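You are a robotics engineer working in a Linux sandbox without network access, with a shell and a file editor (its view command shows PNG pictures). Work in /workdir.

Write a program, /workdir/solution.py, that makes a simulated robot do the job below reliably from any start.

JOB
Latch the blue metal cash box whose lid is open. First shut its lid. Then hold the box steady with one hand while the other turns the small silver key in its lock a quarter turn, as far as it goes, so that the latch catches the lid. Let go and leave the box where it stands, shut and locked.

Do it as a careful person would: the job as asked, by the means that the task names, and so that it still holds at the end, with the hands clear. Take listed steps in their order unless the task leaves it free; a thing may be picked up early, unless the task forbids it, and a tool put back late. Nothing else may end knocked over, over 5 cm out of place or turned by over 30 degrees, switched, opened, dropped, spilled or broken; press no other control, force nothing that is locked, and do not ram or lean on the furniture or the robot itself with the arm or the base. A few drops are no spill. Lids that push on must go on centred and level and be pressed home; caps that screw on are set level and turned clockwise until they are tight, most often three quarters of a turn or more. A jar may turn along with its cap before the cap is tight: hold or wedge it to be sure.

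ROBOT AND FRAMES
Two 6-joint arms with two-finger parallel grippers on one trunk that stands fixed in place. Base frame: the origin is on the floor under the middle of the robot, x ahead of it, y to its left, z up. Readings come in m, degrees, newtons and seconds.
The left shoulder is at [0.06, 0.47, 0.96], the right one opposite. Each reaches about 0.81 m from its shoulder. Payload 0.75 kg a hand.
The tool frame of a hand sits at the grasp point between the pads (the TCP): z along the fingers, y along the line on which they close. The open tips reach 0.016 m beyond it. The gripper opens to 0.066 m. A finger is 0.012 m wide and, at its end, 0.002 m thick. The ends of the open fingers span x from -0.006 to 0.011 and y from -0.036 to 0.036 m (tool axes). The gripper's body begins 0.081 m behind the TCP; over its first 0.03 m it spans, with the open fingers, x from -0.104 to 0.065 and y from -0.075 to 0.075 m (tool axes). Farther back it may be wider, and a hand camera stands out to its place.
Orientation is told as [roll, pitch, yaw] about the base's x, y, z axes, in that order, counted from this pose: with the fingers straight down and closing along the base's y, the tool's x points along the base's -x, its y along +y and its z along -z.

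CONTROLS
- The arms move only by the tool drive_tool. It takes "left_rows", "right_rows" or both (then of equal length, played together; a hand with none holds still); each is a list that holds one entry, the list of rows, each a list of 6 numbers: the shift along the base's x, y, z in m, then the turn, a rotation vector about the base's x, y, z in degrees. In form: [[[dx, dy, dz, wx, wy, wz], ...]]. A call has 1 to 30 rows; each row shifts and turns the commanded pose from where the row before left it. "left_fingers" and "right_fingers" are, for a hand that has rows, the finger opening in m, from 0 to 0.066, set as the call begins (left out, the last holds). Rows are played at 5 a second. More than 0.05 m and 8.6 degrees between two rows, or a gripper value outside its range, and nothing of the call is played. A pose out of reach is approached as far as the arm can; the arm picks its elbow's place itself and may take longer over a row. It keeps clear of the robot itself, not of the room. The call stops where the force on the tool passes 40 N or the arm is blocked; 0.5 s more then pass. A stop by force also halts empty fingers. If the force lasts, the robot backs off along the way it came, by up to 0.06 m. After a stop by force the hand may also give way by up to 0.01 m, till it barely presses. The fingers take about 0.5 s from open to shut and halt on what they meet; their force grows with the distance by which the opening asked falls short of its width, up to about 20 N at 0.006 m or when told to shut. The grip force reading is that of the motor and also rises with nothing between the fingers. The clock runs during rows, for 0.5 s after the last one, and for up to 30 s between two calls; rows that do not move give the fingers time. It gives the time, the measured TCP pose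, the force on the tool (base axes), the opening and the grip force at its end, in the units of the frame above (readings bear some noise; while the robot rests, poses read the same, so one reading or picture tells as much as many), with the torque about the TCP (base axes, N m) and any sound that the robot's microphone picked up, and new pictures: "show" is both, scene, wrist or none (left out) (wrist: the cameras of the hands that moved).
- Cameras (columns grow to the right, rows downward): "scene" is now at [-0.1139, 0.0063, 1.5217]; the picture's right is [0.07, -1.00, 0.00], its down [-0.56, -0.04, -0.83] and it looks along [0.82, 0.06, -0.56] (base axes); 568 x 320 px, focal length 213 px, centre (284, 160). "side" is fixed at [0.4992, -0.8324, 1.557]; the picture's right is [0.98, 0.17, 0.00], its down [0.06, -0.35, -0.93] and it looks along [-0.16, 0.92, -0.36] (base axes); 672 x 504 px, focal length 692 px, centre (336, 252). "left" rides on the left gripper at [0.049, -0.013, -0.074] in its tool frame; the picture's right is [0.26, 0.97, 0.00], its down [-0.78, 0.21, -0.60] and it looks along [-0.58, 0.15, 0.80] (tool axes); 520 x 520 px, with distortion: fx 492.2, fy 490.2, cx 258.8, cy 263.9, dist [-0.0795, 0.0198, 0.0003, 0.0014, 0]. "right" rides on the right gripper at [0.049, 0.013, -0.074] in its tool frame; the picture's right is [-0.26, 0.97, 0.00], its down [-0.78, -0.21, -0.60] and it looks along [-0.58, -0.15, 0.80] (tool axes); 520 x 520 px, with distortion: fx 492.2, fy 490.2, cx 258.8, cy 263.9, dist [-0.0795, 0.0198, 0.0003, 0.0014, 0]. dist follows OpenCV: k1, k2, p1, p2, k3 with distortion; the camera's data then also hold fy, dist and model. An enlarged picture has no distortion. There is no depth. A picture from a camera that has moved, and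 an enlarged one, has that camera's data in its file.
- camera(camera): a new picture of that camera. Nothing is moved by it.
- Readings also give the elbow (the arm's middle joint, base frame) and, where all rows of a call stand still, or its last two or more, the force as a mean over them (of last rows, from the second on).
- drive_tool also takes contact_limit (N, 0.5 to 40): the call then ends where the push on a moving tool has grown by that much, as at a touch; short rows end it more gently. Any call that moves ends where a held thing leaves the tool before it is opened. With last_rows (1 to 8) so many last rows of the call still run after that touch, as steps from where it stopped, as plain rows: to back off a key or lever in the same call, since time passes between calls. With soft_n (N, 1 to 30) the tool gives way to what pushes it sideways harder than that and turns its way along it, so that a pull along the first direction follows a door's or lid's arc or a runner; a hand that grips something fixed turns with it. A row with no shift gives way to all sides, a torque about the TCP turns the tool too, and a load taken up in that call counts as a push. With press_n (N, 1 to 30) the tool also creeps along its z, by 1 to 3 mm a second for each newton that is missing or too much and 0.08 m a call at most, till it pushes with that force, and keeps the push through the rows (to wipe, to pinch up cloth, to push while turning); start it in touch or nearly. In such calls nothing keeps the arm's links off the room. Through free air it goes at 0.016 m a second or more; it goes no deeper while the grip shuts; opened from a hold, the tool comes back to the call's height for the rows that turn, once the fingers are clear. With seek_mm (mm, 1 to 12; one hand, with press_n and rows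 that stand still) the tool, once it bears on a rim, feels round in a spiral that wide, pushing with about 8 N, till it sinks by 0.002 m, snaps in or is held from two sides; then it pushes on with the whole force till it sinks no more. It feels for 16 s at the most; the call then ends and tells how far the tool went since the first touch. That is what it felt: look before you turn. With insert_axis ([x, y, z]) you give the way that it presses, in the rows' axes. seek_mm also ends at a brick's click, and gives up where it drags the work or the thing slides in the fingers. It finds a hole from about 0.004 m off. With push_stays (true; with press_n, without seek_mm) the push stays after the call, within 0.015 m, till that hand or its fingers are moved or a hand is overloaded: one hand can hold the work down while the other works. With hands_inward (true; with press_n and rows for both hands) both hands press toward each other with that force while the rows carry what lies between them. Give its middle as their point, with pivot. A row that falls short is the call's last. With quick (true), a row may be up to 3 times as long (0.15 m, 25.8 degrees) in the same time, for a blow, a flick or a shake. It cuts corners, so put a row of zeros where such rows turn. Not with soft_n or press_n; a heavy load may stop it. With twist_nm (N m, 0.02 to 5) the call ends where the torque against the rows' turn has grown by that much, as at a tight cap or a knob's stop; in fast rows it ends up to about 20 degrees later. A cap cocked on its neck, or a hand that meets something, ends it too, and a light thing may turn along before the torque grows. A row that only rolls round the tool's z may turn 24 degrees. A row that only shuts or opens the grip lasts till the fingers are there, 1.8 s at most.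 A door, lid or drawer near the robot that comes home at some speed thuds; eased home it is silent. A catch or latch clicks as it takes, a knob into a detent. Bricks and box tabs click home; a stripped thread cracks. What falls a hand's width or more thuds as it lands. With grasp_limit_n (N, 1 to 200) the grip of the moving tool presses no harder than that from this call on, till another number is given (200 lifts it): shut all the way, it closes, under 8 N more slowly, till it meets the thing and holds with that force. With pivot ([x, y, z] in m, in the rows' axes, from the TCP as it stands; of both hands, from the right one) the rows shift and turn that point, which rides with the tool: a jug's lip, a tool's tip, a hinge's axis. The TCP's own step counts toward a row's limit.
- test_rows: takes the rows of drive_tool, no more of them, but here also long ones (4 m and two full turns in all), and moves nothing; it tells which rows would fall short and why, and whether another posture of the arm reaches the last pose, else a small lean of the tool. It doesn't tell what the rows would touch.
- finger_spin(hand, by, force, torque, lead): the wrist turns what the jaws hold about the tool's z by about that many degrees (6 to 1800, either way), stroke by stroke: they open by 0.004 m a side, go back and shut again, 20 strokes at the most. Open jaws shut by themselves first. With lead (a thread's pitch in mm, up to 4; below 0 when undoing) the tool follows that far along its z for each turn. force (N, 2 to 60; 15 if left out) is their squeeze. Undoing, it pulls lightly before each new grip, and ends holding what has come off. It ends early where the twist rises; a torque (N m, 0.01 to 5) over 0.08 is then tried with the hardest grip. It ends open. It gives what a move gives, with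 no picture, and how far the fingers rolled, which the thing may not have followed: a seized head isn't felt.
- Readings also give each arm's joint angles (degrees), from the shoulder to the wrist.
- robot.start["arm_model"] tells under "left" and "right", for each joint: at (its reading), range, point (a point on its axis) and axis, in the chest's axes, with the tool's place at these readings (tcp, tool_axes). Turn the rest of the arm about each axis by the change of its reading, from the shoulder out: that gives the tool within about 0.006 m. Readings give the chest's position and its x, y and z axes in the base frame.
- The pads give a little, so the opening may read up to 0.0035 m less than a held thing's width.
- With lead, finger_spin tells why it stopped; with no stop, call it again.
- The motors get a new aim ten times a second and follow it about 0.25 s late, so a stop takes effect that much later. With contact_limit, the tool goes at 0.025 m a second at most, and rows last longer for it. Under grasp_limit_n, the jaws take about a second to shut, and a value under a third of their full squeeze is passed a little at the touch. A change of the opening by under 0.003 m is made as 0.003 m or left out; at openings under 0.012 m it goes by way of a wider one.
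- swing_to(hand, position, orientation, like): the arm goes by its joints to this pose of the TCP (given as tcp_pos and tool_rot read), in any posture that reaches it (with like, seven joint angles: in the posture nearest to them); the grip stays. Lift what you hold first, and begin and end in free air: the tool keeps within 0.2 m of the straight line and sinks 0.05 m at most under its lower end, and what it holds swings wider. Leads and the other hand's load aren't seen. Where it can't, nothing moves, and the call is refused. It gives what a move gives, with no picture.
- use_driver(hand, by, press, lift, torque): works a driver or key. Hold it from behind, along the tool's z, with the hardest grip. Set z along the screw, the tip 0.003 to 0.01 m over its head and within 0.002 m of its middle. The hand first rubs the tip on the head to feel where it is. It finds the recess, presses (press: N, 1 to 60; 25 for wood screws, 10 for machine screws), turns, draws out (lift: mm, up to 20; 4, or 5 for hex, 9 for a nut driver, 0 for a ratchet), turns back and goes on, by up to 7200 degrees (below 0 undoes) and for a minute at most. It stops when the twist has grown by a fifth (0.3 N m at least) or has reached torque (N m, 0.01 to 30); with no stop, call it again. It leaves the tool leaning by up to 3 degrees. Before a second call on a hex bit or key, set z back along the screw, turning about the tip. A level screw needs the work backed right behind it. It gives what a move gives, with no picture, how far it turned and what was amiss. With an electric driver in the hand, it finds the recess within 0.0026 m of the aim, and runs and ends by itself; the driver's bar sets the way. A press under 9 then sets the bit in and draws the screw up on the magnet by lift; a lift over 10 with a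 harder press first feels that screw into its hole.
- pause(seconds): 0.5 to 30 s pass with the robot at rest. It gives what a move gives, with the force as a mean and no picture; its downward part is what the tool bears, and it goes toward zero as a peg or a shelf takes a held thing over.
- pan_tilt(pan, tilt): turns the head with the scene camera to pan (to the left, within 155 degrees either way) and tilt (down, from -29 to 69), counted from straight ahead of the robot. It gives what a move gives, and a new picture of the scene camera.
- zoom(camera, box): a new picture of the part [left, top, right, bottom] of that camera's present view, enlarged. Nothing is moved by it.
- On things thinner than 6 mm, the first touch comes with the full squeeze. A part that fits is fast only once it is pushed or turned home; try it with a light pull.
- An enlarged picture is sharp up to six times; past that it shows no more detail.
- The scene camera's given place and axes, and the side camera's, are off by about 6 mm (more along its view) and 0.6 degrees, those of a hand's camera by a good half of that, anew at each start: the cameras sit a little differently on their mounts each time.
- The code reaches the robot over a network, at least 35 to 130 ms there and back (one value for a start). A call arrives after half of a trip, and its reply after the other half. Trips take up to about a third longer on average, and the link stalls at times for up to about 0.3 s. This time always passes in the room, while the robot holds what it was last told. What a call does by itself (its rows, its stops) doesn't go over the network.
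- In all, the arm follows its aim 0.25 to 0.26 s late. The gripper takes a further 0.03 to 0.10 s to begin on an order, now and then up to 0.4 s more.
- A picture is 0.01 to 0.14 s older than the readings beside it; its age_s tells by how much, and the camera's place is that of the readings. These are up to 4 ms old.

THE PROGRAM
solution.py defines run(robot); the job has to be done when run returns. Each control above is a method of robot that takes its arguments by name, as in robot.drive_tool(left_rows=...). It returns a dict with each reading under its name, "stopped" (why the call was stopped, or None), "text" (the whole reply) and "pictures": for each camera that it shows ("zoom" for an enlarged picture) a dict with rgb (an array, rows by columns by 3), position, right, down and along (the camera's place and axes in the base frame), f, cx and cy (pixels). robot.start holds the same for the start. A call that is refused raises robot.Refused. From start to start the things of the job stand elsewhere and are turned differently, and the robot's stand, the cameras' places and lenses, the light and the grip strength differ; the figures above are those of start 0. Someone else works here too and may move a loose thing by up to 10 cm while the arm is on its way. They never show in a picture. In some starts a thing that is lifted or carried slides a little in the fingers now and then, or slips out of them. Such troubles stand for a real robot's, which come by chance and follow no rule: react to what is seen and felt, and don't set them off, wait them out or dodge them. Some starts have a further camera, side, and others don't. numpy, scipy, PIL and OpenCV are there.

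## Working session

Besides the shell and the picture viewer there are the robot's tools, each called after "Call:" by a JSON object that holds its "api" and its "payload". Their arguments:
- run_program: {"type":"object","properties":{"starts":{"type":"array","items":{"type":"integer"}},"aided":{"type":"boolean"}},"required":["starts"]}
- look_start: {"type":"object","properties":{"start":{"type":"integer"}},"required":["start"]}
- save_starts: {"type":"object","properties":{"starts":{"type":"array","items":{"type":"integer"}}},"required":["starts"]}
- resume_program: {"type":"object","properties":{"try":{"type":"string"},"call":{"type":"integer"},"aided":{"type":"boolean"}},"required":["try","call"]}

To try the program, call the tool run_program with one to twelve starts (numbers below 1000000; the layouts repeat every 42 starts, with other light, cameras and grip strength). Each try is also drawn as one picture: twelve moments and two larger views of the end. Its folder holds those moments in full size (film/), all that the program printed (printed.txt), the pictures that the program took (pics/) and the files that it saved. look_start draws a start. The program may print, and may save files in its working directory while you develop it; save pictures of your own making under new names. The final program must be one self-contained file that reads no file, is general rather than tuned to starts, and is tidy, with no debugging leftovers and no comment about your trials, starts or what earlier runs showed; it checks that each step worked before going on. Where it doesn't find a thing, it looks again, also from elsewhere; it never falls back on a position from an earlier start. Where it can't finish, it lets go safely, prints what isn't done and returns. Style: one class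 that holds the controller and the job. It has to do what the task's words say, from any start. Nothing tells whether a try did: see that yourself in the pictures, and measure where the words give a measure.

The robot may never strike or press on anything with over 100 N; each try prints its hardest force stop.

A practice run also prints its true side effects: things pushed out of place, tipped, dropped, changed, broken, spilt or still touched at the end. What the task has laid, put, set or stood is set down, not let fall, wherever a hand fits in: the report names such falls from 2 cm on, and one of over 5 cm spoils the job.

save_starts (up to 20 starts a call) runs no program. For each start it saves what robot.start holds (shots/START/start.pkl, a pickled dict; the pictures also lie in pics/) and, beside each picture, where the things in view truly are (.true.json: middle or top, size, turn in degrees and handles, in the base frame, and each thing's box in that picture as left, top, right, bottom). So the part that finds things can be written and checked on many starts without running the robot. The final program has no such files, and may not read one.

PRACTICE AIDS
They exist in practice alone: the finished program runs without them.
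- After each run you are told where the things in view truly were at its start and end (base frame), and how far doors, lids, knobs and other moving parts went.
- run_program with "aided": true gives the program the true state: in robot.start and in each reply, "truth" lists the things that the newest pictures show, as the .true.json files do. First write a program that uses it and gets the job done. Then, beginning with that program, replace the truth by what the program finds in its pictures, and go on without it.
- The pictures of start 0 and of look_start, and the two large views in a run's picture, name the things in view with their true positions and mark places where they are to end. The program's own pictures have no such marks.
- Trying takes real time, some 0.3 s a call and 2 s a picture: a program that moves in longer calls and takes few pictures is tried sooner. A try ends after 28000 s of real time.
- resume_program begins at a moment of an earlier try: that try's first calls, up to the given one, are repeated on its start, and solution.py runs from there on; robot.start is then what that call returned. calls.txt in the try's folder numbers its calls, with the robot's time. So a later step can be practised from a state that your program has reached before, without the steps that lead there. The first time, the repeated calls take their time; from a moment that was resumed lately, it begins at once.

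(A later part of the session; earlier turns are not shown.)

```bash
cd /workdir/runs; for s in 425 435; do echo == $s; grep -E "place|WATCH|Letting|PLAN|FAULT|look|REFUSED" 021_start$s/log.txt | cut -c1-210; done
```

```text
== 425
FAULT head
   4 place 0.6 26 [0.1276 0.6708 1.1499] yaw -70.9 lid 105.0 {'lid': 105.0, 'box': [0.549, -0.15, 0.994, -90.0], 'key': 90.0}
   5 place 0.48 42 [0.1121 0.595  1.2338] yaw -68.0 lid 105.0 {'lid': 105.0, 'box': [0.549, -0.15, 0.994, -90.0], 'key': 90.0}
   6 place 0.67 32 [0.1508 0.5756 1.2455] yaw 61.2 lid 0.0 {'lid': 105.0, 'box': [0.549, -0.15, 0.994, -90.0], 'key': 90.0}
   9 place 0.91 292 [ 0.5512 -0.1587  1.0238] yaw -0.4 lid 104.8 {'lid': 105.0, 'box': [0.549, -0.15, 0.994, -90.0], 'key': 90.0}
FAULT moved
Letting go, as the lid is out of reach.
   11 place 0.9 292 [ 0.5531 -0.1599  1.0223] yaw -0.9 lid 105.0 {'lid': 105.0, 'box': [0.549, -0.15, 0.994, -90.0], 'key': 90.0}
PLAN right (-1, -45, 12) 19 [  3.  18.  74.  65.  46. 110.] [ 7. 14. 91. 62. 68.  1.]
   16 place 0.92 282 [ 0.5507 -0.1586  1.0242] yaw -0.4 lid 104.7 {'lid': 105.0, 'box': [0.549, -0.15, 0.994, -90.0], 'key': 90.0}
   WATCH [0.1 0.7 0.  0.  0.  0.4]
   17 look right 0.92 264 chi 1 cover 0.97 change [ -3.1 -12.2   6.2   0.7   0.5  -3. ] sd [2.1 0.9 1.2] lid 105.7 key 0.0 {'lid': 105.0, 'box': [0.549, -0.15, 0.994, -90.0], 'key': 90.0}
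   19 place 0.92 281 [ 0.5506 -0.1586  1.0242] yaw -0.4 lid 104.8 {'lid': 105.0, 'box': [0.549, -0.15, 0.994, -90.0], 'key': 90.0}
   WATCH [0.1 0.7 0.  0.  0.  0.5]
   22 look right 0.99 162 chi 1 cover 0.82 change [ 4.  -1.7 -1.3  0.5  0.1  0.6] sd [1.6 1.1 1. ] lid 105.2 key 0.0 {'lid': 105.0, 'box': [0.549, -0.15, 0.994, -90.0], 'key': 90.0}
FAULT arc75
Letting go, as fault at 75.
   31 place 0.96 218 [ 0.5494 -0.1561  1.0243] yaw 0.2 lid 81.0 {'lid': 82.1, 'box': [0.548, -0.148, 0.994, -89.0], 'key': 90.0}
PLAN right (-1, -35, 12) 21 [-6. 29. 63. 81. 81. 78.] [ 7. 15. 90. 62. 69.  1.]
   36 place 0.96 226 [ 0.5496 -0.1562  1.0241] yaw 0.2 lid 81.2 {'lid': 82.1, 'box': [0.548, -0.148, 0.994, -89.0], 'key': 90.0}
   WATCH [-0.1 -0.   0.   0.   0.   0. ]
   37 look right 0.96 315 chi 1 cover 0.79 change [  2.9 -11.7   3.4   0.3   2.   -1.8] sd [1.6 0.7 1.6] lid 82.5 key 0.0 {'lid': 82.1, 'box': [0.548, -0.148, 0.994, -89.0], 'key': 90.0}
   39 place 0.96 218 [ 0.5497 -0.1562  1.024 ] yaw 0.2 lid 81.3 {'lid': 82.1, 'box': [0.548, -0.148, 0.994, -89.0], 'key': 90.0}
   WATCH [-0.2 -0.   0.   0.   0.  -0. ]
   41 look right 0.96 377 chi 0 cover 0.92 change [-1.1  0.8 -0.  -0.3 -0.1 -0.1] sd [1.1 0.5 0.5] lid 82.4 key 0.0 {'lid': 82.1, 'box': [0.548, -0.148, 0.994, -89.0], 'key': 90.0}
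   51 look right 0.96 187 chi 2 cover 0.98 change [-0.6  2.6 -0.2 -0.5 -0.6 -0.8] sd [1.2 0.6 0.8] lid 39.9 key 0.0 {'lid': 39.3, 'box': [0.548, -0.148, 0.994, -89.0], 'key': 90.0}
   53 look right 0.97 195 chi 2 cover 0.98 change [-0.3 -1.   3.2  0.   0.9  0. ] sd [1.  0.5 1.2] lid 19.8 key 0.0 {'lid': 18.2, 'box': [0.548, -0.147, 0.994, -89.0], 'key': 90.0}
   55 look right 0.96 214 chi 0 cover 0.98 change [ 0.4 -1.5  0.2  0.1  0.1  0.5] sd [0.9 0.8 1.1] lid 11.1 key 0.0 {'lid': 9.4, 'box': [0.548, -0.147, 0.994, -89.0], 'key': 90.0}
   59 look right 1.0 190 chi 1 cover 0.98 change [-0.9 -1.4 -2.8 -0.2 -0.9 -0.1] sd [1.6 1.  1.2] lid -0.8 key 0.0 {'lid': -0.0, 'box': [0.548, -0.147, 0.994, -89.0], 'key': 90.0}
PLAN right None 8 [  69.    8.  117.   84.  -67. -146.] [ 59.  18. 113.  74. -61. -28.]
   67 place 0.95 147 [ 0.551  -0.1555  1.0226] yaw 0.3 lid 0.0 {'lid': -0.0, 'box': [0.548, -0.147, 0.994, -89.0], 'key': 90.0}
   WATCH [-0.7  1.1  0.   0.   0.   0.1]
   68 look right 0.89 267 chi 1 cover 0.98 change [-8.2 -0.8  2.4  0.6 -1.5  0.1] sd [0.9 1.5 1. ] lid -0.1 key 0.0 {'lid': -0.0, 'box': [0.548, -0.147, 0.994, -89.0], 'key': 90.0}
   70 place 0.97 139 [ 0.5503 -0.1555  1.0232] yaw 0.3 lid 0.0 {'lid': -0.0, 'box': [0.548, -0.147, 0.994, -89.0], 'key': 90.0}
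   WATCH [-0.6  0.9  0.   0.   0.   0.1]
PLAN left (1, (-0.042, 0.072), 60, 25, 0) 37 [ 48.  36.  48.  20.  34. -22.] [ 48.  36.  59.  29.  23. -32.]
   74 place 0.95 108 [ 0.5505 -0.1557  1.0229] yaw 0.3 lid 0.0 {'lid': -0.0, 'box': [0.548, -0.147, 0.994, -89.0], 'key': 90.0}
   WATCH [-0.8  0.9  0.   0.   0.   0.1]
   75 look left 0.86 238 chi 1 cover 0.97 change [-2.4 -9.9  7.8 -0.5 -1.9 -1.7] sd [0.9 1.2 1.7] lid -0.7 key 0.0 {'lid': -0.0, 'box': [0.548, -0.147, 0.994, -89.0], 'key': 90.0}
   78 place 0.95 104 [ 0.5504 -0.1556  1.0231] yaw 0.3 lid 0.0 {'lid': -0.0, 'box': [0.548, -0.147, 0.994, -89.0], 'key': 90.0}
   WATCH [-0.7  0.9  0.   0.   0.   0.1]
   83 look right 0.91 204 chi 1 cover 0.96 change [ 0.2 -0.8  4.2  0.4  0.2  0.4] sd [1.  0.7 0.6] lid 0.0 key 0.0 {'lid': -0.0, 'box': [0.548, -0.147, 0.994, -89.0], 'key': 90.0}
   85 look right 0.98 297 chi 0 cover 0.97 change [ 0.5  0.7 -1.8  0.1 -0.2  0.2] sd [0.8 0.4 0.4] lid -0.2 key 0.0 {'lid': -0.0, 'box': [0.548, -0.147, 0.994, -89.0], 'key': 90.0}
   88 look right 0.98 259 chi 0 cover 0.93 change [ 0.5 -0.3 -0.3 -0.1  0.1 -0.1] sd [0.6 0.3 0.2] lid -0.2 key 0.0 {'lid': -0.0, 'box': [0.548, -0.147, 0.994, -89.0], 'key': 90.0}
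FAULT pinch
Letting go, as fault at pinch.
   104 place 0.97 176 [ 0.5511 -0.1556  1.0227] yaw 0.3 lid 0.0 {'lid': -0.0, 'box': [0.548, -0.147, 0.994, -89.0], 'key': 90.0}
PLAN right None 18 [  69.    6.  119.   84.  -68. -145.] [ 59.  17. 115.  74. -61. -26.]
   112 place 0.99 128 [ 0.5495 -0.1553  1.0235] yaw 0.3 lid 0.0 {'lid': -0.0, 'box': [0.548, -0.147, 0.994, -89.0], 'key': 90.0}
   WATCH [-0.4  0.   0.   0.   0.   0. ]
   113 look right 0.91 309 chi 2 cover 0.98 change [-10.9 -15.5   8.6   1.2  -1.1  -1.9] sd [0.8 0.9 0.9] lid 0.5 key 0.0 {'lid': -0.0, 'box': [0.548, -0.147, 0.994, -89.0], 'key': 90.0}
   115 place 0.98 139 [ 0.5502 -0.1555  1.0234] yaw 0.3 lid 0.0 {'lid': -0.0, 'box': [0.548, -0.147, 0.994, -89.0], 'key': 90.0}
   WATCH [ 0.1 -0.1  0.   0.   0.   0. ]
PLAN left (1, (-0.042, 0.072), 60, 25, 180) 42 [ 48.  34.  52.  21.  31. 156.] [ 48.  35.  62.  31.  21. 145.]
   120 place 0.96 129 [ 0.5498 -0.1554  1.0236] yaw 0.3 lid 0.0 {'lid': -0.0, 'box': [0.548, -0.147, 0.994, -89.0], 'key': 90.0}
   WATCH [-0.1 -0.   0.   0.   0.   0. ]
   121 look left 0.95 251 chi 1 cover 0.99 change [ 0.9 -5.8 10.8 -1.3 -1.7 -1. ] sd [1.7 0.6 1.3] lid -0.1 key 0.0 {'lid': -0.0, 'box': [0.548, -0.147, 0.994, -89.0], 'key': 90.0}
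   123 place 0.95 106 [ 0.5504 -0.1556  1.0232] yaw 0.4 lid 0.0 {'lid': -0.0, 'box': [0.548, -0.147, 0.994, -89.0], 'key': 90.0}
   WATCH [ 0.1 -0.1  0.   0.   0.   0.1]
   129 look right 0.85 192 chi 1 cover 0.97 change [ 0.6  2.7  0.8  0.2 -0.6  0.4] sd [1.1 0.7 0.7] lid 0.0 key 0.0 {'lid': -0.0, 'box': [0.548, -0.147, 0.994, -89.0], 'key': 90.0}
   131 look right 0.99 302 chi 0 cover 0.98 change [ 0.1 -0.2 -2.   0.2  0.  -0.1] sd [0.9 0.4 0.5] lid -0.1 key 0.0 {'lid': -0.0, 'box': [0.548, -0.147, 0.994, -89.0], 'key': 90.0}
   134 look right 1.0 270 chi 0 cover 0.93 change [ 0.8  0.   0.1 -0.2  0.4 -0. ] sd [0.6 0.2 0.2] lid -0.2 key 0.0 {'lid': -0.0, 'box': [0.548, -0.147, 0.994, -89.0], 'key': 90.0}
FAULT turn40
Letting go, as fault at 40.
   154 place 0.95 178 [ 0.5518 -0.1553  1.0223] yaw 0.2 lid 0.0 {'lid': -0.0, 'box': [0.548, -0.147, 0.994, -89.0], 'key': 49.9}
PLAN right None 26 [  69.    6.  119.   84.  -68. -106.] [ 59.  17. 115.  74. -61. -26.]
   160 place 1.0 71 [ 0.5495 -0.1549  1.0247] yaw 0.2 lid 0.0 {'lid': -0.0, 'box': [0.548, -0.147, 0.994, -89.0], 'key': 49.9}
   162 place 0.81 87 [ 0.7796 -0.1416  0.8426] yaw -89.7 lid 7.7 {'lid': -0.0, 'box': [0.548, -0.147, 0.994, -89.0], 'key': 49.9}
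   WATCH [-12.8  51.5   0.    0.    0.  -89.9]
Letting go, as the box has been moved.
   164 place 0.75 76 [ 0.7509 -0.1418  0.8691] yaw -88.7 lid 4.3 {'lid': -0.0, 'box': [0.548, -0.147, 0.994, -89.0], 'key': 49.9}
   165 place 0.37 37 [ 0.7679 -0.1388  0.8562] yaw -44.5 lid 2.1 {'lid': -0.0, 'box': [0.548, -0.147, 0.994, -89.0], 'key': 49.9}
   166 place 0.25 21 [ 0.7993 -0.1919  0.8135] yaw -43.8 lid 0.8 {'lid': -0.0, 'box': [0.548, -0.147, 0.994, -89.0], 'key': 49.9}
   169 place 0.76 79 [ 0.751  -0.1418  0.8685] yaw -88.6 lid 4.5 {'lid': -0.0, 'box': [0.548, -0.147, 0.994, -89.0], 'key': 49.9}
   170 place 0.5 48 [ 0.7688 -0.1313  0.8575] yaw -71.2 lid 8.8 {'lid': -0.0, 'box': [0.548, -0.147, 0.994, -89.0], 'key': 49.9}
   171 place 0.76 78 [ 0.7732 -0.1411  0.8485] yaw -89.8 lid 6.8 {'lid': -0.0, 'box': [0.548, -0.147, 0.994, -89.0], 'key': 49.9}
   174 place 0.26 31 [ 0.6694 -0.1855  0.9292] yaw -29.3 lid 3.4 {'lid': -0.0, 'box': [0.548, -0.147, 0.994, -89.0], 'key': 49.9}
   175 place 0.48 68 [ 0.7121 -0.1756  0.9196] yaw -1.0 lid 0.4 {'lid': -0.0, 'box': [0.548, -0.147, 0.994, -89.0], 'key': 49.9}
   176 place 0.49 65 [ 0.6515 -0.1721  0.9322] yaw 0.2 lid 1.4 {'lid': -0.0, 'box': [0.548, -0.147, 0.994, -89.0], 'key': 49.9}
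   179 place 0.3 38 [ 1.0807 -0.1459  0.5499] yaw -6.6 lid 61.5 {'lid': -0.0, 'box': [0.548, -0.147, 0.994, -89.0], 'key': 49.9}
   180 place 0.15 18 [ 1.1275 -0.1337  0.5185] yaw -24.5 lid 59.8 {'lid': -0.0, 'box': [0.548, -0.147, 0.994, -89.0], 'key': 49.9}
   181 place 0.41 90 [ 1.2282 -0.1485  0.4222] yaw 0.0 lid 104.9 {'lid': -0.0, 'box': [0.548, -0.147, 0.994, -89.0], 'key': 49.9}
   184 place 0.31 31 [ 0.8254 -0.1712  0.7759] yaw -69.4 lid 3.3 {'lid': -0.0, 'box': [0.548, -0.147, 0.994, -89.0], 'key': 49.9}
   185 place 0.74 89 [ 0.7926 -0.1396  0.8115] yaw -89.5 lid 9.0 {'lid': -0.0, 'box': [0.548, -0.147, 0.994, -89.0], 'key': 49.9}
Letting go, as the hands cannot reach the lid and the key together.
== 435
FAULT head
   4 place 0.25 19 [0.1855 0.6148 1.1114] yaw -62.0 lid 105.0 {'lid': 105.0, 'box': [0.557, -0.15, 0.994, -90.0], 'key': 90.0}
   5 place 0.41 29 [0.2067 0.6778 1.04  ] yaw -78.8 lid 105.0 {'lid': 105.0, 'box': [0.557, -0.15, 0.994, -90.0], 'key': 90.0}
   6 place 0.31 22 [0.1881 0.6278 1.0808] yaw -38.5 lid 102.9 {'lid': 105.0, 'box': [0.557, -0.15, 0.994, -90.0], 'key': 90.0}
   9 place 0.89 285 [ 0.5641 -0.149   1.0075] yaw 0.0 lid 105.0 {'lid': 105.0, 'box': [0.557, -0.15, 0.994, -90.0], 'key': 90.0}
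FAULT moved
Letting go, as the lid is out of reach.
   11 place 0.96 308 [ 0.5639 -0.1491  1.0077] yaw -0.1 lid 105.0 {'lid': 105.0, 'box': [0.557, -0.15, 0.994, -90.0], 'key': 90.0}
PLAN right (-1, -45, 12) 29 [  4.  22.  71.  65.  45. 109.] [ 8. 18. 89. 63. 68.  0.]
   16 place 0.93 289 [ 0.5624 -0.1485  1.0085] yaw 0.2 lid 105.0 {'lid': 105.0, 'box': [0.557, -0.15, 0.994, -90.0], 'key': 90.0}
   WATCH [-0.4  0.4  0.   0.   0.   0.2]
   17 look right 0.94 302 chi 1 cover 0.96 change [  5.3  -1.5 -10.6  -0.3  -0.6  -2.2] sd [2.2 0.8 0.8] lid 105.9 key 0.0 {'lid': 105.0, 'box': [0.557, -0.15, 0.994, -90.0], 'key': 90.0}
   19 place 0.96 297 [ 0.5634 -0.1492  1.0077] yaw -0.1 lid 105.0 {'lid': 105.0, 'box': [0.557, -0.15, 0.994, -90.0], 'key': 90.0}
   WATCH [-0.4 -0.1  0.   0.   0.  -0. ]
   21 look right 0.97 156 chi 1 cover 0.82 change [ 3.6 -2.5 -0.6  0.3  0.1  0.9] sd [1.6 1.1 0.9] lid 105.8 key 0.0 {'lid': 105.0, 'box': [0.557, -0.15, 0.994, -90.0], 'key': 90.0}
FAULT arc75
Letting go, as fault at 75.
   33 place 0.98 288 [ 0.5648 -0.1476  1.0061] yaw 0.4 lid 82.7 {'lid': 82.5, 'box': [0.556, -0.148, 0.994, -90.0], 'key': 90.0}
PLAN right (-1, -35, 12) 30 [-4. 32. 62. 81. 78. 79.] [ 8. 18. 88. 63. 68.  0.]
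   38 place 0.94 284 [ 0.5677 -0.1489  1.0036] yaw 0.3 lid 83.9 {'lid': 82.5, 'box': [0.556, -0.148, 0.994, -90.0], 'key': 90.0}
   WATCH [-0.5 -0.6  0.   0.   0.  -0.1]
   39 look right 0.97 381 chi 1 cover 0.82 change [  9.6  -3.4 -12.1  -0.4  -0.1  -1.5] sd [1.1 0.6 1.2] lid 82.9 key 0.0 {'lid': 82.5, 'box': [0.556, -0.148, 0.994, -90.0], 'key': 90.0}
   41 place 0.93 283 [ 0.5677 -0.149   1.0036] yaw 0.3 lid 83.9 {'lid': 82.5, 'box': [0.556, -0.148, 0.994, -90.0], 'key': 90.0}
   WATCH [-0.5 -0.6  0.   0.   0.  -0.1]
   43 look right 0.95 369 chi 0 cover 0.95 change [-1.1  0.9 -1.4 -0.   0.   0. ] sd [1.1 0.6 1.7] lid 82.8 key 0.0 {'lid': 82.5, 'box': [0.556, -0.148, 0.994, -90.0], 'key': 90.0}
   53 look right 0.96 148 chi 1 cover 0.98 change [-0.5  2.8  1.9 -0.3  0.  -0.5] sd [1.3 0.8 0.8] lid 40.1 key 0.0 {'lid': 39.5, 'box': [0.556, -0.148, 0.994, -90.0], 'key': 90.0}
   55 look right 0.98 192 chi 1 cover 0.97 change [ 2.3 -1.1  1.2  0.1  0.1  0.7] sd [1.5 0.5 1.6] lid 24.9 key 0.0 {'lid': 23.8, 'box': [0.555, -0.148, 0.994, -90.0], 'key': 90.0}
   57 look right 0.97 184 chi 0 cover 0.96 change [-1.  -1.   0.1 -0.1  0.2 -0.1] sd [0.8 0.5 1.1] lid 10.9 key 0.0 {'lid': 9.5, 'box': [0.555, -0.147, 0.994, -90.0], 'key': 90.0}
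   61 look right 0.99 179 chi 2 cover 0.97 change [-1.2 -3.2 -2.  -0.1 -1.1  0. ] sd [1.6 1.  1.2] lid -1.1 key 0.0 {'lid': -0.0, 'box': [0.555, -0.147, 0.994, -90.0], 'key': 90.0}
PLAN right None 8 [  68.    9.  117.   83.  -66. -144.] [ 58.  19. 112.  74. -60. -26.]
   67 place 0.92 84 [ 0.5628 -0.1447  1.0072] yaw 0.4 lid 0.0 {'lid': -0.0, 'box': [0.555, -0.147, 0.994, -90.0], 'key': 90.0}
   WATCH [-0.5  2.6  0.   0.   0.   0. ]
   68 look right 0.84 250 chi 1 cover 0.98 change [-9.1 -3.1 -3.8  0.   0.7  0.4] sd [0.7 1.3 1.3] lid -0.9 key 0.0 {'lid': -0.0, 'box': [0.555, -0.147, 0.994, -90.0], 'key': 90.0}
   71 place 0.98 140 [ 0.5609 -0.1449  1.0077] yaw 0.4 lid 0.0 {'lid': -0.0, 'box': [0.555, -0.147, 0.994, -90.0], 'key': 90.0}
   WATCH [-1.8  2.2  0.   0.   0.  -0. ]
PLAN left (1, (-0.042, 0.072), 60, 25, 0) 34 [ 46.  36.  50.  24.  31. -26.] [ 46.  37.  61.  34.  22. -38.]
   75 place 0.97 107 [ 0.5649 -0.1466  1.0048] yaw 0.2 lid 0.0 {'lid': -0.0, 'box': [0.555, -0.147, 0.994, -90.0], 'key': 90.0}
   WATCH [-1.7  1.4  0.   0.   0.  -0.2]
   76 look left 0.85 233 chi 1 cover 0.97 change [ 5.5  0.9 -8.6 -1.2 -0.7 -0.8] sd [0.8 1.  1.5] lid -0.8 key 0.0 {'lid': -0.0, 'box': [0.555, -0.147, 0.994, -90.0], 'key': 90.0}
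   79 place 0.97 106 [ 0.5629 -0.1457  1.0063] yaw 0.3 lid 0.0 {'lid': -0.0, 'box': [0.555, -0.147, 0.994, -90.0], 'key': 90.0}
   WATCH [-1.7  1.8  0.   0.   0.  -0.1]
   84 look right 0.84 150 chi 1 cover 0.95 change [-0.8  1.6  7.1  0.3  0.1  0.5] sd [1.3 0.9 0.9] lid -0.1 key 0.0 {'lid': -0.0, 'box': [0.555, -0.147, 0.994, -90.0], 'key': 90.0}
   86 look right 0.98 292 chi 1 cover 0.97 change [ 1.4  1.2 -2.6  0.2 -0.1  0.2] sd [0.8 0.4 0.4] lid -0.2 key 0.0 {'lid': -0.0, 'box': [0.555, -0.147, 0.994, -90.0], 'key': 90.0}
   89 look right 0.98 258 chi 0 cover 0.93 change [ 0.3  0.1  0.1 -0.3  0.  -0. ] sd [0.6 0.2 0.2] lid -0.3 key 0.0 {'lid': -0.0, 'box': [0.555, -0.147, 0.994, -90.0], 'key': 90.0}
FAULT pinch
Letting go, as fault at pinch.
   105 place 0.96 173 [ 0.5616 -0.145   1.0074] yaw 0.4 lid 0.0 {'lid': -0.0, 'box': [0.555, -0.147, 0.994, -90.0], 'key': 89.4}
PLAN right None 18 [  68.   10.  117.   82.  -67. -143.] [ 58.  21. 113.  73. -61. -25.]
   111 place 0.94 91 [ 0.5622 -0.1447  1.0078] yaw 0.3 lid 0.0 {'lid': -0.0, 'box': [0.555, -0.147, 0.994, -90.0], 'key': 89.4}
   WATCH [ 1.2  0.2  0.   0.   0.  -0.1]
   112 look right 0.87 255 chi 1 cover 0.98 change [ -6.2  -7.9 -13.6  -1.8   0.1  -0.5] sd [0.7 1.4 1.4] lid -0.6 key 0.0 {'lid': -0.0, 'box': [0.555, -0.147, 0.994, -90.0], 'key': 89.4}
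   115 place 0.99 142 [ 0.5609 -0.1449  1.0078] yaw 0.3 lid 0.0 {'lid': -0.0, 'box': [0.555, -0.147, 0.994, -90.0], 'key': 89.4}
   WATCH [-0.1 -0.   0.   0.   0.  -0. ]
PLAN left (1, (-0.042, 0.072), 60, 25, 180) 35 [ 46.  34.  55.  26.  29. 151.] [ 46.  36.  64.  38.  20. 137.]
   121 place 0.98 115 [ 0.5606 -0.1448  1.0082] yaw 0.3 lid 0.0 {'lid': -0.0, 'box': [0.555, -0.147, 0.994, -90.0], 'key': 89.4}
   WATCH [ 0.2 -0.   0.   0.   0.  -0.1]
   122 look left 1.0 245 chi 1 cover 0.99 change [ 6.5  8.3 -8.2 -1.  -0.1 -1.2] sd [2.2 1.  2.3] lid 0.1 key 0.0 {'lid': -0.0, 'box': [0.555, -0.147, 0.994, -90.0], 'key': 89.4}
   124 place 0.99 111 [ 0.5638 -0.1461  1.0058] yaw 0.2 lid 0.0 {'lid': -0.0, 'box': [0.555, -0.147, 0.994, -90.0], 'key': 89.4}
   WATCH [ 0.1 -0.7  0.   0.   0.  -0.2]
   129 look right 0.86 161 chi 2 cover 0.97 change [-0.7  2.3  8.8  0.7 -0.7 -0.2] sd [1.4 0.9 0.9] lid 0.1 key 0.0 {'lid': -0.0, 'box': [0.555, -0.147, 0.994, -90.0], 'key': 89.4}
   131 look right 0.97 293 chi 1 cover 0.98 change [ 2.   0.9 -2.7  0.3 -0.5  0.5] sd [0.8 0.4 0.6] lid -0.2 key 0.0 {'lid': -0.0, 'box': [0.555, -0.147, 0.994, -90.0], 'key': 89.4}
   135 look right 0.98 257 chi 0 cover 0.95 change [ 0.8  0.1  0.1 -0.1  0.2 -0.1] sd [0.6 0.2 0.2] lid -0.3 key 0.0 {'lid': -0.0, 'box': [0.555, -0.147, 0.994, -90.0], 'key': 89.4}
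FAULT turn40
Letting go, as fault at 40.
   155 place 0.96 175 [ 0.5617 -0.1447  1.0075] yaw 0.3 lid 0.0 {'lid': -0.0, 'box': [0.555, -0.147, 0.994, -90.0], 'key': 49.9}
PLAN right None 26 [  68.   10.  117.   83.  -67. -103.] [ 58.  21. 112.  73. -61. -25.]
   161 place 1.0 66 [ 0.5658 -0.1443  1.0047] yaw -0.0 lid 0.0 {'lid': -0.0, 'box': [0.555, -0.147, 0.994, -90.0], 'key': 49.9}
   163 place 0.28 45 [ 1.1157 -0.2099  0.5129] yaw 60.5 lid 94.8 {'lid': -0.0, 'box': [0.555, -0.147, 0.994, -90.0], 'key': 49.9}
   164 place 0.47 71 [ 1.0434 -0.1709  0.5918] yaw 86.7 lid 93.9 {'lid': -0.0, 'box': [0.555, -0.147, 0.994, -90.0], 'key': 49.9}
   165 place 0.28 26 [ 0.959  -0.1755  0.6675] yaw -47.8 lid 2.0 {'lid': -0.0, 'box': [0.555, -0.147, 0.994, -90.0], 'key': 49.9}
   WATCH None
   166 look right 0.85 256 chi 1 cover 0.97 change [ -7.4  -6.  -11.7  -1.9   0.6  -0.4] sd [0.7 1.6 1.4] lid -0.6 key 39.6 {'lid': -0.0, 'box': [0.555, -0.147, 0.994, -90.0], 'key': 49.9}
   169 place 0.98 114 [ 0.5596 -0.1441  1.0081] yaw -0.1 lid 0.5 {'lid': -0.0, 'box': [0.555, -0.147, 0.994, -90.0], 'key': 49.9}
   WATCH [-1.2  0.4  0.   0.   0.  -0.3]
PLAN left (1, (-0.042, 0.072), 75, 25, 180) 39 [ 41.  41.  44.  46.  45. 128.] [ 41.  41.  55.  56.  38. 115.]
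   174 place 0.99 108 [ 0.5588 -0.144   1.0085] yaw 0.1 lid 0.3 {'lid': -0.0, 'box': [0.555, -0.147, 0.994, -90.0], 'key': 49.9}
   WATCH [-1.5  0.4  0.   0.   0.  -0.1]
   175 look left 1.0 207 chi 2 cover 1.00 change [ 7.1 10.6 -4.2 -2.2 -1.6 -0.7] sd [1.7 0.7 1. ] lid -0.7 key 39.6 {'lid': -0.0, 'box': [0.555, -0.147, 0.994, -90.0], 'key': 49.9}
   177 place 0.99 87 [ 0.5591 -0.1441  1.0085] yaw 0.1 lid 0.3 {'lid': -0.0, 'box': [0.555, -0.147, 0.994, -90.0], 'key': 49.9}
   WATCH [-1.2  0.3  0.   0.   0.  -0.2]
   182 look right 1.0 60 chi 1 cover 1.00 change [ 0.7  0.9  3.7  0.9 -0.7  0.1] sd [7.6 8.2 5.2] lid -1.2 key 39.6 {'lid': -0.0, 'box': [0.555, -0.147, 0.994, -90.0], 'key': 49.9}
   184 look right 0.98 247 chi 1 cover 0.99 change [ 3.4  2.1 -0.7 -0.1 -2.   0.3] sd [1.  0.5 0.6] lid -0.4 key 39.6 {'lid': -0.0, 'box': [0.555, -0.147, 0.994, -90.0], 'key': 49.9}
   188 look right 0.99 225 chi 1 cover 0.98 change [ 0.6  0.7  0.7  0.1  0.1 -0.3] sd [0.6 0.4 0.4] lid -0.5 key 39.0 {'lid': -0.0, 'box': [0.555, -0.147, 0.994, -90.0], 'key': 49.9}
FAULT turn90
Letting go, as fault at 90.
   210 place 0.96 180 [ 0.5626 -0.1441  1.0073] yaw 0.3 lid 0.0 {'lid': -0.0, 'box': [0.556, -0.146, 0.994, -90.0], 'key': 0.0}
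PLAN right None 36 [ 68.  10. 117.  83. -67. -53.] [ 58.  21. 112.  73. -61. -25.]
   216 place 0.93 93 [ 0.5251 -0.1027  0.9871] yaw 0.5 lid 0.5 {'lid': -0.0, 'box': [0.556, -0.146, 0.994, -90.0], 'key': 0.0}
   WATCH [-62.2  45.3   0.    0.    0.    0.2]
Letting go, as the box has been moved.
```

```bash
cd /workdir/runs; head -60 021_start431/log.txt | cut -c1-260
```

```text
FAULT head
   4 place 0.5 52 [0.9165 1.4796 0.3509] yaw -41.3 lid 105.0 {'lid': 105.0, 'box': [0.576, -0.011, 0.994, -135.0], 'key': 90.0}
   5 place 0.41 55 [0.972  1.5829 0.2773] yaw -20.8 lid 105.0 {'lid': 105.0, 'box': [0.576, -0.011, 0.994, -135.0], 'key': 90.0}
   6 place 0.45 40 [0.8989 1.4634 0.3715] yaw -57.2 lid 103.9 {'lid': 105.0, 'box': [0.576, -0.011, 0.994, -135.0], 'key': 90.0}
   9 place 0.9 275 [ 0.584  -0.017   1.0165] yaw -45.2 lid 105.0 {'lid': 105.0, 'box': [0.576, -0.011, 0.994, -135.0], 'key': 90.0}
FAULT moved
PLAN right (-1, 0, -15) 7 [  4.  13. 110. 131.  63.  57.] [26. 13. 96. 69. 42.  9.]
   14 place 0.89 263 [ 0.5839 -0.017   1.0166] yaw -45.2 lid 105.0 {'lid': 105.0, 'box': [0.576, -0.011, 0.994, -135.0], 'key': 90.0}
   WATCH [ 7.4 63.6  0.   0.   0.  -8. ]
Letting go, as the box has been moved.
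   19 place 0.9 278 [ 0.5839 -0.017   1.0166] yaw -45.3 lid 105.0 {'lid': 105.0, 'box': [0.576, -0.011, 0.994, -135.0], 'key': 90.0}
PLAN right (-1, 15, -15) 13 [ 11.  18. 105. 133.  66.  52.] [37. 18. 89. 60. 27. 27.]
   23 place 0.9 267 [ 0.584  -0.017   1.0165] yaw -45.2 lid 105.0 {'lid': 105.0, 'box': [0.576, -0.011, 0.994, -135.0], 'key': 90.0}
   WATCH [-0.1 -0.   0.   0.   0.   0.1]
   24 look right 0.99 272 chi 1 cover 0.78 change [ 6.9 -7.9 -3.6  0.3 -0.2  1.3] sd [1.4 0.7 1.5] lid 105.4 key 0.0 {'lid': 105.0, 'box': [0.576, -0.011, 0.994, -135.0], 'key': 90.0}
   REFUSED swing_to it found no way there; nothing moved {'hand': 'right', 'position': [0.5520995309574577, -0.22730608231929966, 1.138506966746494], 'orientation': [-151.27834065840918, 68.70170772738241, 86.63092994361557], 'like': [12.443425966866352, 16.79
   27 place 0.89 263 [ 0.5842 -0.017   1.0164] yaw -45.2 lid 105.0 {'lid': 105.0, 'box': [0.576, -0.011, 0.994, -135.0], 'key': 90.0}
   WATCH [-0. -0.  0.  0.  0.  0.]
entry right n 27 t 40.6 inbox [ 139.1 -171.2  115.9] ('err', [-0.4, -1.1, 5.6, -0.3, -1.2, 0.8]) F [2.2, -0.2, 5.2] M [-0.3, 0.16, -0.16] w 0.0659 q [ 12.  16. 105. 133.  65.  51.]
settle(4) right n 31 t 46.4 inbox [ 130.2 -134.6  109.8] ('err', [0.3, 0.5, -2.5, -0.3, 0.2, 0.3]) F [-1.2, 0.4, -6.4] M [-0.3, 0.17, -0.22] w 0.0659 q [ 16.  20. 100. 136.  60.  50.]
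   32 look right 1.0 284 chi 0 cover 0.90 change [-1.2  0.1  0.6  0.3 -0.2 -0.8] sd [0.7 0.8 0.3] lid 105.6 key 0.0 {'lid': 105.0, 'box': [0.576, -0.011, 0.994, -135.0], 'key': 90.0}
settle(4) right n 36 t 53.8 inbox [119.  -93.4 112.5] ('err', [-0.2, 1.3, -2.6, -0.2, 0.0, 0.3]) F [-0.7, 1.0, -3.5] M [-0.3, 0.17, -0.18] w 0.0659 q [ 20.  26.  90. 137.  55.  52.]
arc right n 38 t 58.6 inbox [ 66.3 -96.4 119.1] ('err', [2.2, -1.1, -3.5, -0.1, 0.7, -0.2]) F [18.4, 5.0, -3.3] M [0.27, -0.05, 0.2] w 0.042 q [ 23.  21.  91. 124.  50.  33.]
FAULT arc75
Letting go, as fault at 75.
   45 place 0.94 253 [ 0.5834 -0.0171  1.0167] yaw -45.3 lid 79.3 {'lid': 79.4, 'box': [0.576, -0.011, 0.994, -135.0], 'key': 90.0}
PLAN right (-1, 15, 12) 17 [17.  4. 98. 82. 40. 81.] [ 48.  16.  90. -33.  19. 135.]
   50 place 0.92 256 [ 0.5838 -0.017   1.0164] yaw -45.3 lid 79.5 {'lid': 79.4, 'box': [0.576, -0.011, 0.994, -135.0], 'key': 90.0}
   WATCH [-0.   0.1  0.   0.   0.   0.1]
   51 look right 0.97 221 chi 0 cover 0.91 change [ 7.1 -5.5 -1.6 -0.1  0.5  0.5] sd [2.3 1.  0.9] lid 79.9 key 0.0 {'lid': 79.4, 'box': [0.576, -0.011, 0.994, -135.0], 'key': 90.0}
   53 place 0.91 258 [ 0.5837 -0.0172  1.0165] yaw -45.3 lid 79.3 {'lid': 79.4, 'box': [0.576, -0.011, 0.994, -135.0], 'key': 90.0}
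   WATCH [ 0.1 -0.1  0.   0.   0.   0. ]
entry right n 53 t 82.0 inbox [  85.5 -169.4  123.2] ('err', [2.9, 1.0, -5.8, -0.4, 0.8, 1.1]) F [12.3, 1.9, 2.7] M [0.0, 0.04, 0.36] w 0.0659 q [18.  4. 98. 82. 39. 81.]
settle(2) right n 55 t 85.4 inbox [  75.9 -136.6  125.4] ('err', [0.1, 0.7, -1.8, -0.0, 0.1, -0.0]) F [-4.2, -0.7, -4.6] M [-0.14, -0.1, -0.26] w 0.0659 q [22.  8. 93. 82. 35. 83.]
   56 look right 0.98 235 chi 0 cover 0.94 change [-0.2 -0.5 -2.5  0.2 -0.4  0.2] sd [1.2 0.6 1.4] lid 80.2 key 0.0 {'lid': 79.4, 'box': [0.576, -0.011, 0.994, -135.0], 'key': 90.0}
settle(1) right n 57 t 89.5 inbox [ 66.6 -96.3 124.7] ('err', [0.2, -0.5, -0.7, -0.2, 0.2, -0.1]) F [-14.7, -8.6, -3.4] M [0.13, 0.13, 0.32] w 0.0659 q [25. 14. 83. 76. 32. 91.]
arc right n 59 t 94.8 inbox [  1.4 -93.5  88.9] ('err', [1.6, 1.9, -13.0, -1.2, 0.9, 0.2]) F [9.5, 5.9, 0.0] M [-0.1, 0.18, 0.18] w 0.0422 q [36. 13. 85. 41. 23. 93.]
   60 look right 0.96 165 chi 1 cover 0.99 change [ 0.9 -0.8  0.8 -0.1  0.7 -0. ] sd [1.3 0.7 0.9] lid 41.1 key 0.0 {'lid': 40.0, 'box': [0.576, -0.011, 0.994, -135.0], 'key': 90.0}
arc right n 61 t 99.4 inbox [-24.  -89.2  73.8] ('err', [0.5, -0.5, -1.3, -0.1, -0.1, 0.2]) F [-4.9, -6.5, 1.3] M [-0.27, 0.33, 0.14] w 0.0604 q [ 42.  14.  84.   9.  22. 108.]
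   62 look right 0.96 189 chi 0 cover 0.99 change [ 0.1 -2.2  0.6 -0.2  0.2  0.1] sd [1.3 1.7 1.7] lid 23.7 key 0.0 {'lid': 22.6, 'box': [0.577, -0.009, 0.994, -135.0], 'key': 90.0}
arc right n 63 t 103.3 inbox [-37.4 -88.4  48.7] ('err', [0.4, -0.6, -3.0, -0.3, 0.6, -0.1]) F [-0.4, -3.0, 2.7] M [0.2, -0.07, 0.09] w 0.0604 q [ 47.  16.  85. -18.  21. 125.]
   64 look right 0.82 154 chi 0 cover 0.98 change [-1.  -1.1 -0.2 -0.3 -0.1  0.2] sd [0.9 0.5 1.2] lid 10.3 key 0.0 {'lid': 9.4, 'box': [0.577, -0.008, 0.994, -136.0], 'key': 90.0}
settle(4) right n 68 t 110.0 inbox [-41.8 -88.3  40.6] ('err', [0.2, -0.3, -0.8, 0.2, 0.2, -0.3]) F [-7.9, -8.9, -1.4] M [-0.24, 0.25, -0.18] w 0.0604 q [ 49.  17.  86. -32.  21. 136.]
   call 70 drive_tool t 114.5 stopped: None {'heard': 'thud'}
   71 look right 0.88 166 chi 30 cover 0.98 change [18.6 17.1 -0.8  1.8 -1.4 -0.3] sd [0.9 2.  1.2] lid 2.4 key 0.0 {'lid': -0.0, 'box': [0.551, -0.029, 0.994, -132.0], 'key': 90.0}
PLAN left None 9 [ 40.   9. 117. -11. -29.  99.] [ 41.  25. 103.  -8. -30. -14.]
   77 place 0.9 94 [ 0.5573 -0.0354  1.0168] yaw -41.7 lid 0.0 {'lid': -0.0, 'box': [0.551, -0.029, 0.994, -132.0], 'key': 90.0}
   WATCH [-26.  -18.3   0.    0.    0.    3.6]
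Letting go, as the box has been moved.
   86 place 0.93 164 [ 0.5556 -0.0353  1.0181] yaw -41.4 lid 0.0 {'lid': -0.0, 'box': [0.551, -0.029, 0.994, -132.0], 'key': 90.0}
PLAN left None 18 [ 49.   8. 118.  16. -29.  77.] [ 48.  24. 104.  14. -31. -31.]
   91 place 0.96 128 [ 0.5563 -0.0357  1.0176] yaw -41.6 lid 0.0 {'lid': -0.0, 'box': [0.551, -0.029, 0.994, -132.0], 'key': 90.0}
   WATCH [-0.  -0.3  0.   0.   0.  -0.1]
   92 look left 0.83 209 chi 0 cover 0.98 change [ 5.4 -3.2 -3.3 -0.6 -0.2  0.8] sd [0.7 0.9 1.5] lid 0.1 key 0.0 {'lid': -0.0, 'box': [0.551, -0.029, 0.994, -132.0], 'key': 90.0}
   94 place 0.96 150 [ 0.5562 -0.0355  1.0175] yaw -41.5 lid 0.0 {'lid': -0.0, 'box': [0.551, -0.029, 0.994, -132.0], 'key': 90.0}
   WATCH [-0.1 -0.2  0.   0.   0.  -0.1]
entry left n 94 t 151.3 inbox [-171.     0.1   33. ] ('err', [-1.0, -1.6, 6.7, -0.9, -0.2, 0.1]) F [1.2, -1.4, 5.4] M [0.2, 0.17, -0.09] w 0.0659 q [ 50.   6. 119.  16. -28.  77.]
PLAN right (-1, (-0.012, 0.045), 105, 35, 0) 7 [ 34.  20.  69.  35.  46. -44.] [ 34.  21.  79.  43.  37. -55.]
   97 place 0.96 135 [ 0.5568 -0.0354  1.0172] yaw -41.5 lid 0.0 {'lid': -0.0, 'box': [0.551, -0.029, 0.994, -132.0], 'key': 90.0}
   WATCH [-0.1 -0.   0.   0.   0.  -0. ]
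```

```bash
cd /workdir/runs/021_start431; awk '/^==== (6[4-9]|7[01]) /{p=1} /^==== 72 /{p=0} p' texts.txt | grep -E "====|right_(tcp|tool|wrist|joint|gripper|mom)|heard|clock" | cut -c1-160; grep -nE "^ *(6[4-9]|7[01])\b" calls.txt | cut -c1-700; ls film pics | head -60
```

```text
==== 64 camera
==== 65 drive_tool
clock: 106.8
right_tcp_pos: [0.4832, -0.0392, 1.0574]
right_tool_rot: [59.2, 7.8, -58.2]
right_wrist_force: [0.4, -1.0, 4.1]
right_moment: [-0.2, 0.19, -0.14]
right_gripper_width: 0.0604
right_joint angles: [49.1, 16.7, 0.0, 87.0, -32.9, 20.4, 136.8]
==== 66 drive_tool
clock: 107.8
right_tcp_pos: [0.4826, -0.0385, 1.0568]
right_tool_rot: [59.0, 7.8, -58.1]
right_wrist_force: [-3.6, -6.4, -1.8]
right_moment: [0.2, -0.3, 0.18]
right_gripper_width: 0.0604
right_joint angles: [49.1, 16.8, 0.0, 87.0, -32.4, 20.4, 136.3]
==== 67 drive_tool
clock: 108.9
right_tcp_pos: [0.4824, -0.0385, 1.0576]
right_tool_rot: [58.6, 7.7, -57.9]
right_wrist_force: [-11.0, -13.2, -6.0]
right_moment: [0.24, -0.24, 0.18]
right_gripper_width: 0.0604
right_joint angles: [49.1, 16.8, 0.0, 86.6, -30.6, 20.9, 134.3]
==== 68 drive_tool
clock: 110.0
right_tcp_pos: [0.4839, -0.0387, 1.0598]
right_tool_rot: [59.2, 8.2, -58.4]
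right_wrist_force: [-7.9, -8.9, -1.4]
right_moment: [-0.24, 0.25, -0.18]
right_gripper_width: 0.0604
right_joint angles: [49.1, 16.8, 0.0, 86.5, -32.0, 20.8, 136.3]
==== 69 drive_tool
clock: 112.8
right_tcp_pos: [0.4658, -0.0595, 1.0564]
right_tool_rot: [59.0, 7.9, -58.6]
right_wrist_force: [12.3, 13.1, 2.2]
right_moment: [-0.14, 0.07, -0.11]
right_gripper_width: 0.0597
right_joint angles: [49.2, 11.9, 0.0, 94.2, -36.8, 18.8, 141.2]
==== 70 drive_tool
clock: 114.5
right_tcp_pos: [0.4304, -0.0953, 1.0817]
right_tool_rot: [58.4, 8.2, -58.9]
right_wrist_force: [10.5, 11.4, -0.4]
right_moment: [0.25, -0.21, 0.17]
right_gripper_width: 0.0602
right_joint angles: [49.7, 1.6, 0.0, 102.4, -33.5, 21.2, 138.3]
heard: thud
==== 71 camera
64:64 103.5 s camera
65:65 106.8 s drive_tool
66:66 107.8 s drive_tool
67:67 108.9 s drive_tool
68:68 110.0 s drive_tool
69:69 112.8 s drive_tool
70:70 114.5 s drive_tool
71:71 114.6 s camera
film:
00_0s.png
01_10s.png
02_26s.png
03_51s.png
04_73s.png
05_95s.png
06_122s.png
07_145s.png
08_188s.png
09_243s.png
10_300s.png
11_362s.png

pics:
000_left.json
000_left.png
000_right.json
000_right.png
000_scene.json
000_scene.png
000_side.json
000_side.png
001_scene.json
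001_scene.png
002_scene.json
002_scene.png
003_scene.json
003_scene.png
004_zoom.json
004_zoom.png
005_zoom.json
005_zoom.png
006_zoom.json
006_zoom.png
007_scene.json
007_scene.png
008_scene.json
008_scene.png
009_zoom.json
009_zoom.png
015_zoom.json
015_zoom.png
021_scene.json
021_scene.png
022_zoom.json
022_zoom.png
027_zoom.json
027_zoom.png
028_right.json
028_right.png
033_zoom.json
033_zoom.png
039_right.json
039_right.png
054_scene.json
054_scene.png
055_zoom.json
055_zoom.png
061_zoom.json
```

```bash
cd /workdir/dev; cat mont.py; python3 - <<'E'
import cv2,numpy as np
R='/workdir/runs/'
fs=[R+'021_start431/fit_064.jpg',R+'021_start431/fit_071.jpg',R+'021_start425/fit_160.jpg',R+'021_start425/fit_162.jpg',R+'021_start435/fit_216.jpg',R+'021_start435/fit_161.jpg']
ims=[cv2.resize(cv2.imread(f),(480,480)) for f in fs]
cv2.imwrite('/workdir/dev/m_fault.png',np.vstack([np.hstack(ims[:3]),np.hstack(ims[3:])]))
E
```

```text
import sys
from PIL import Image
out=sys.argv[1]; cols=int(sys.argv[2]); fs=sys.argv[3:]
ims=[Image.open(f).convert('RGB') for f in fs]
w=max(i.width for i in ims); h=max(i.height for i in ims)
W=Image.new('RGB',(w*cols,h*((len(ims)+cols-1)//cols)))
for i,im in enumerate(ims): W.paste(im,((i%cols)*w,(i//cols)*h))
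W.save(out)
```

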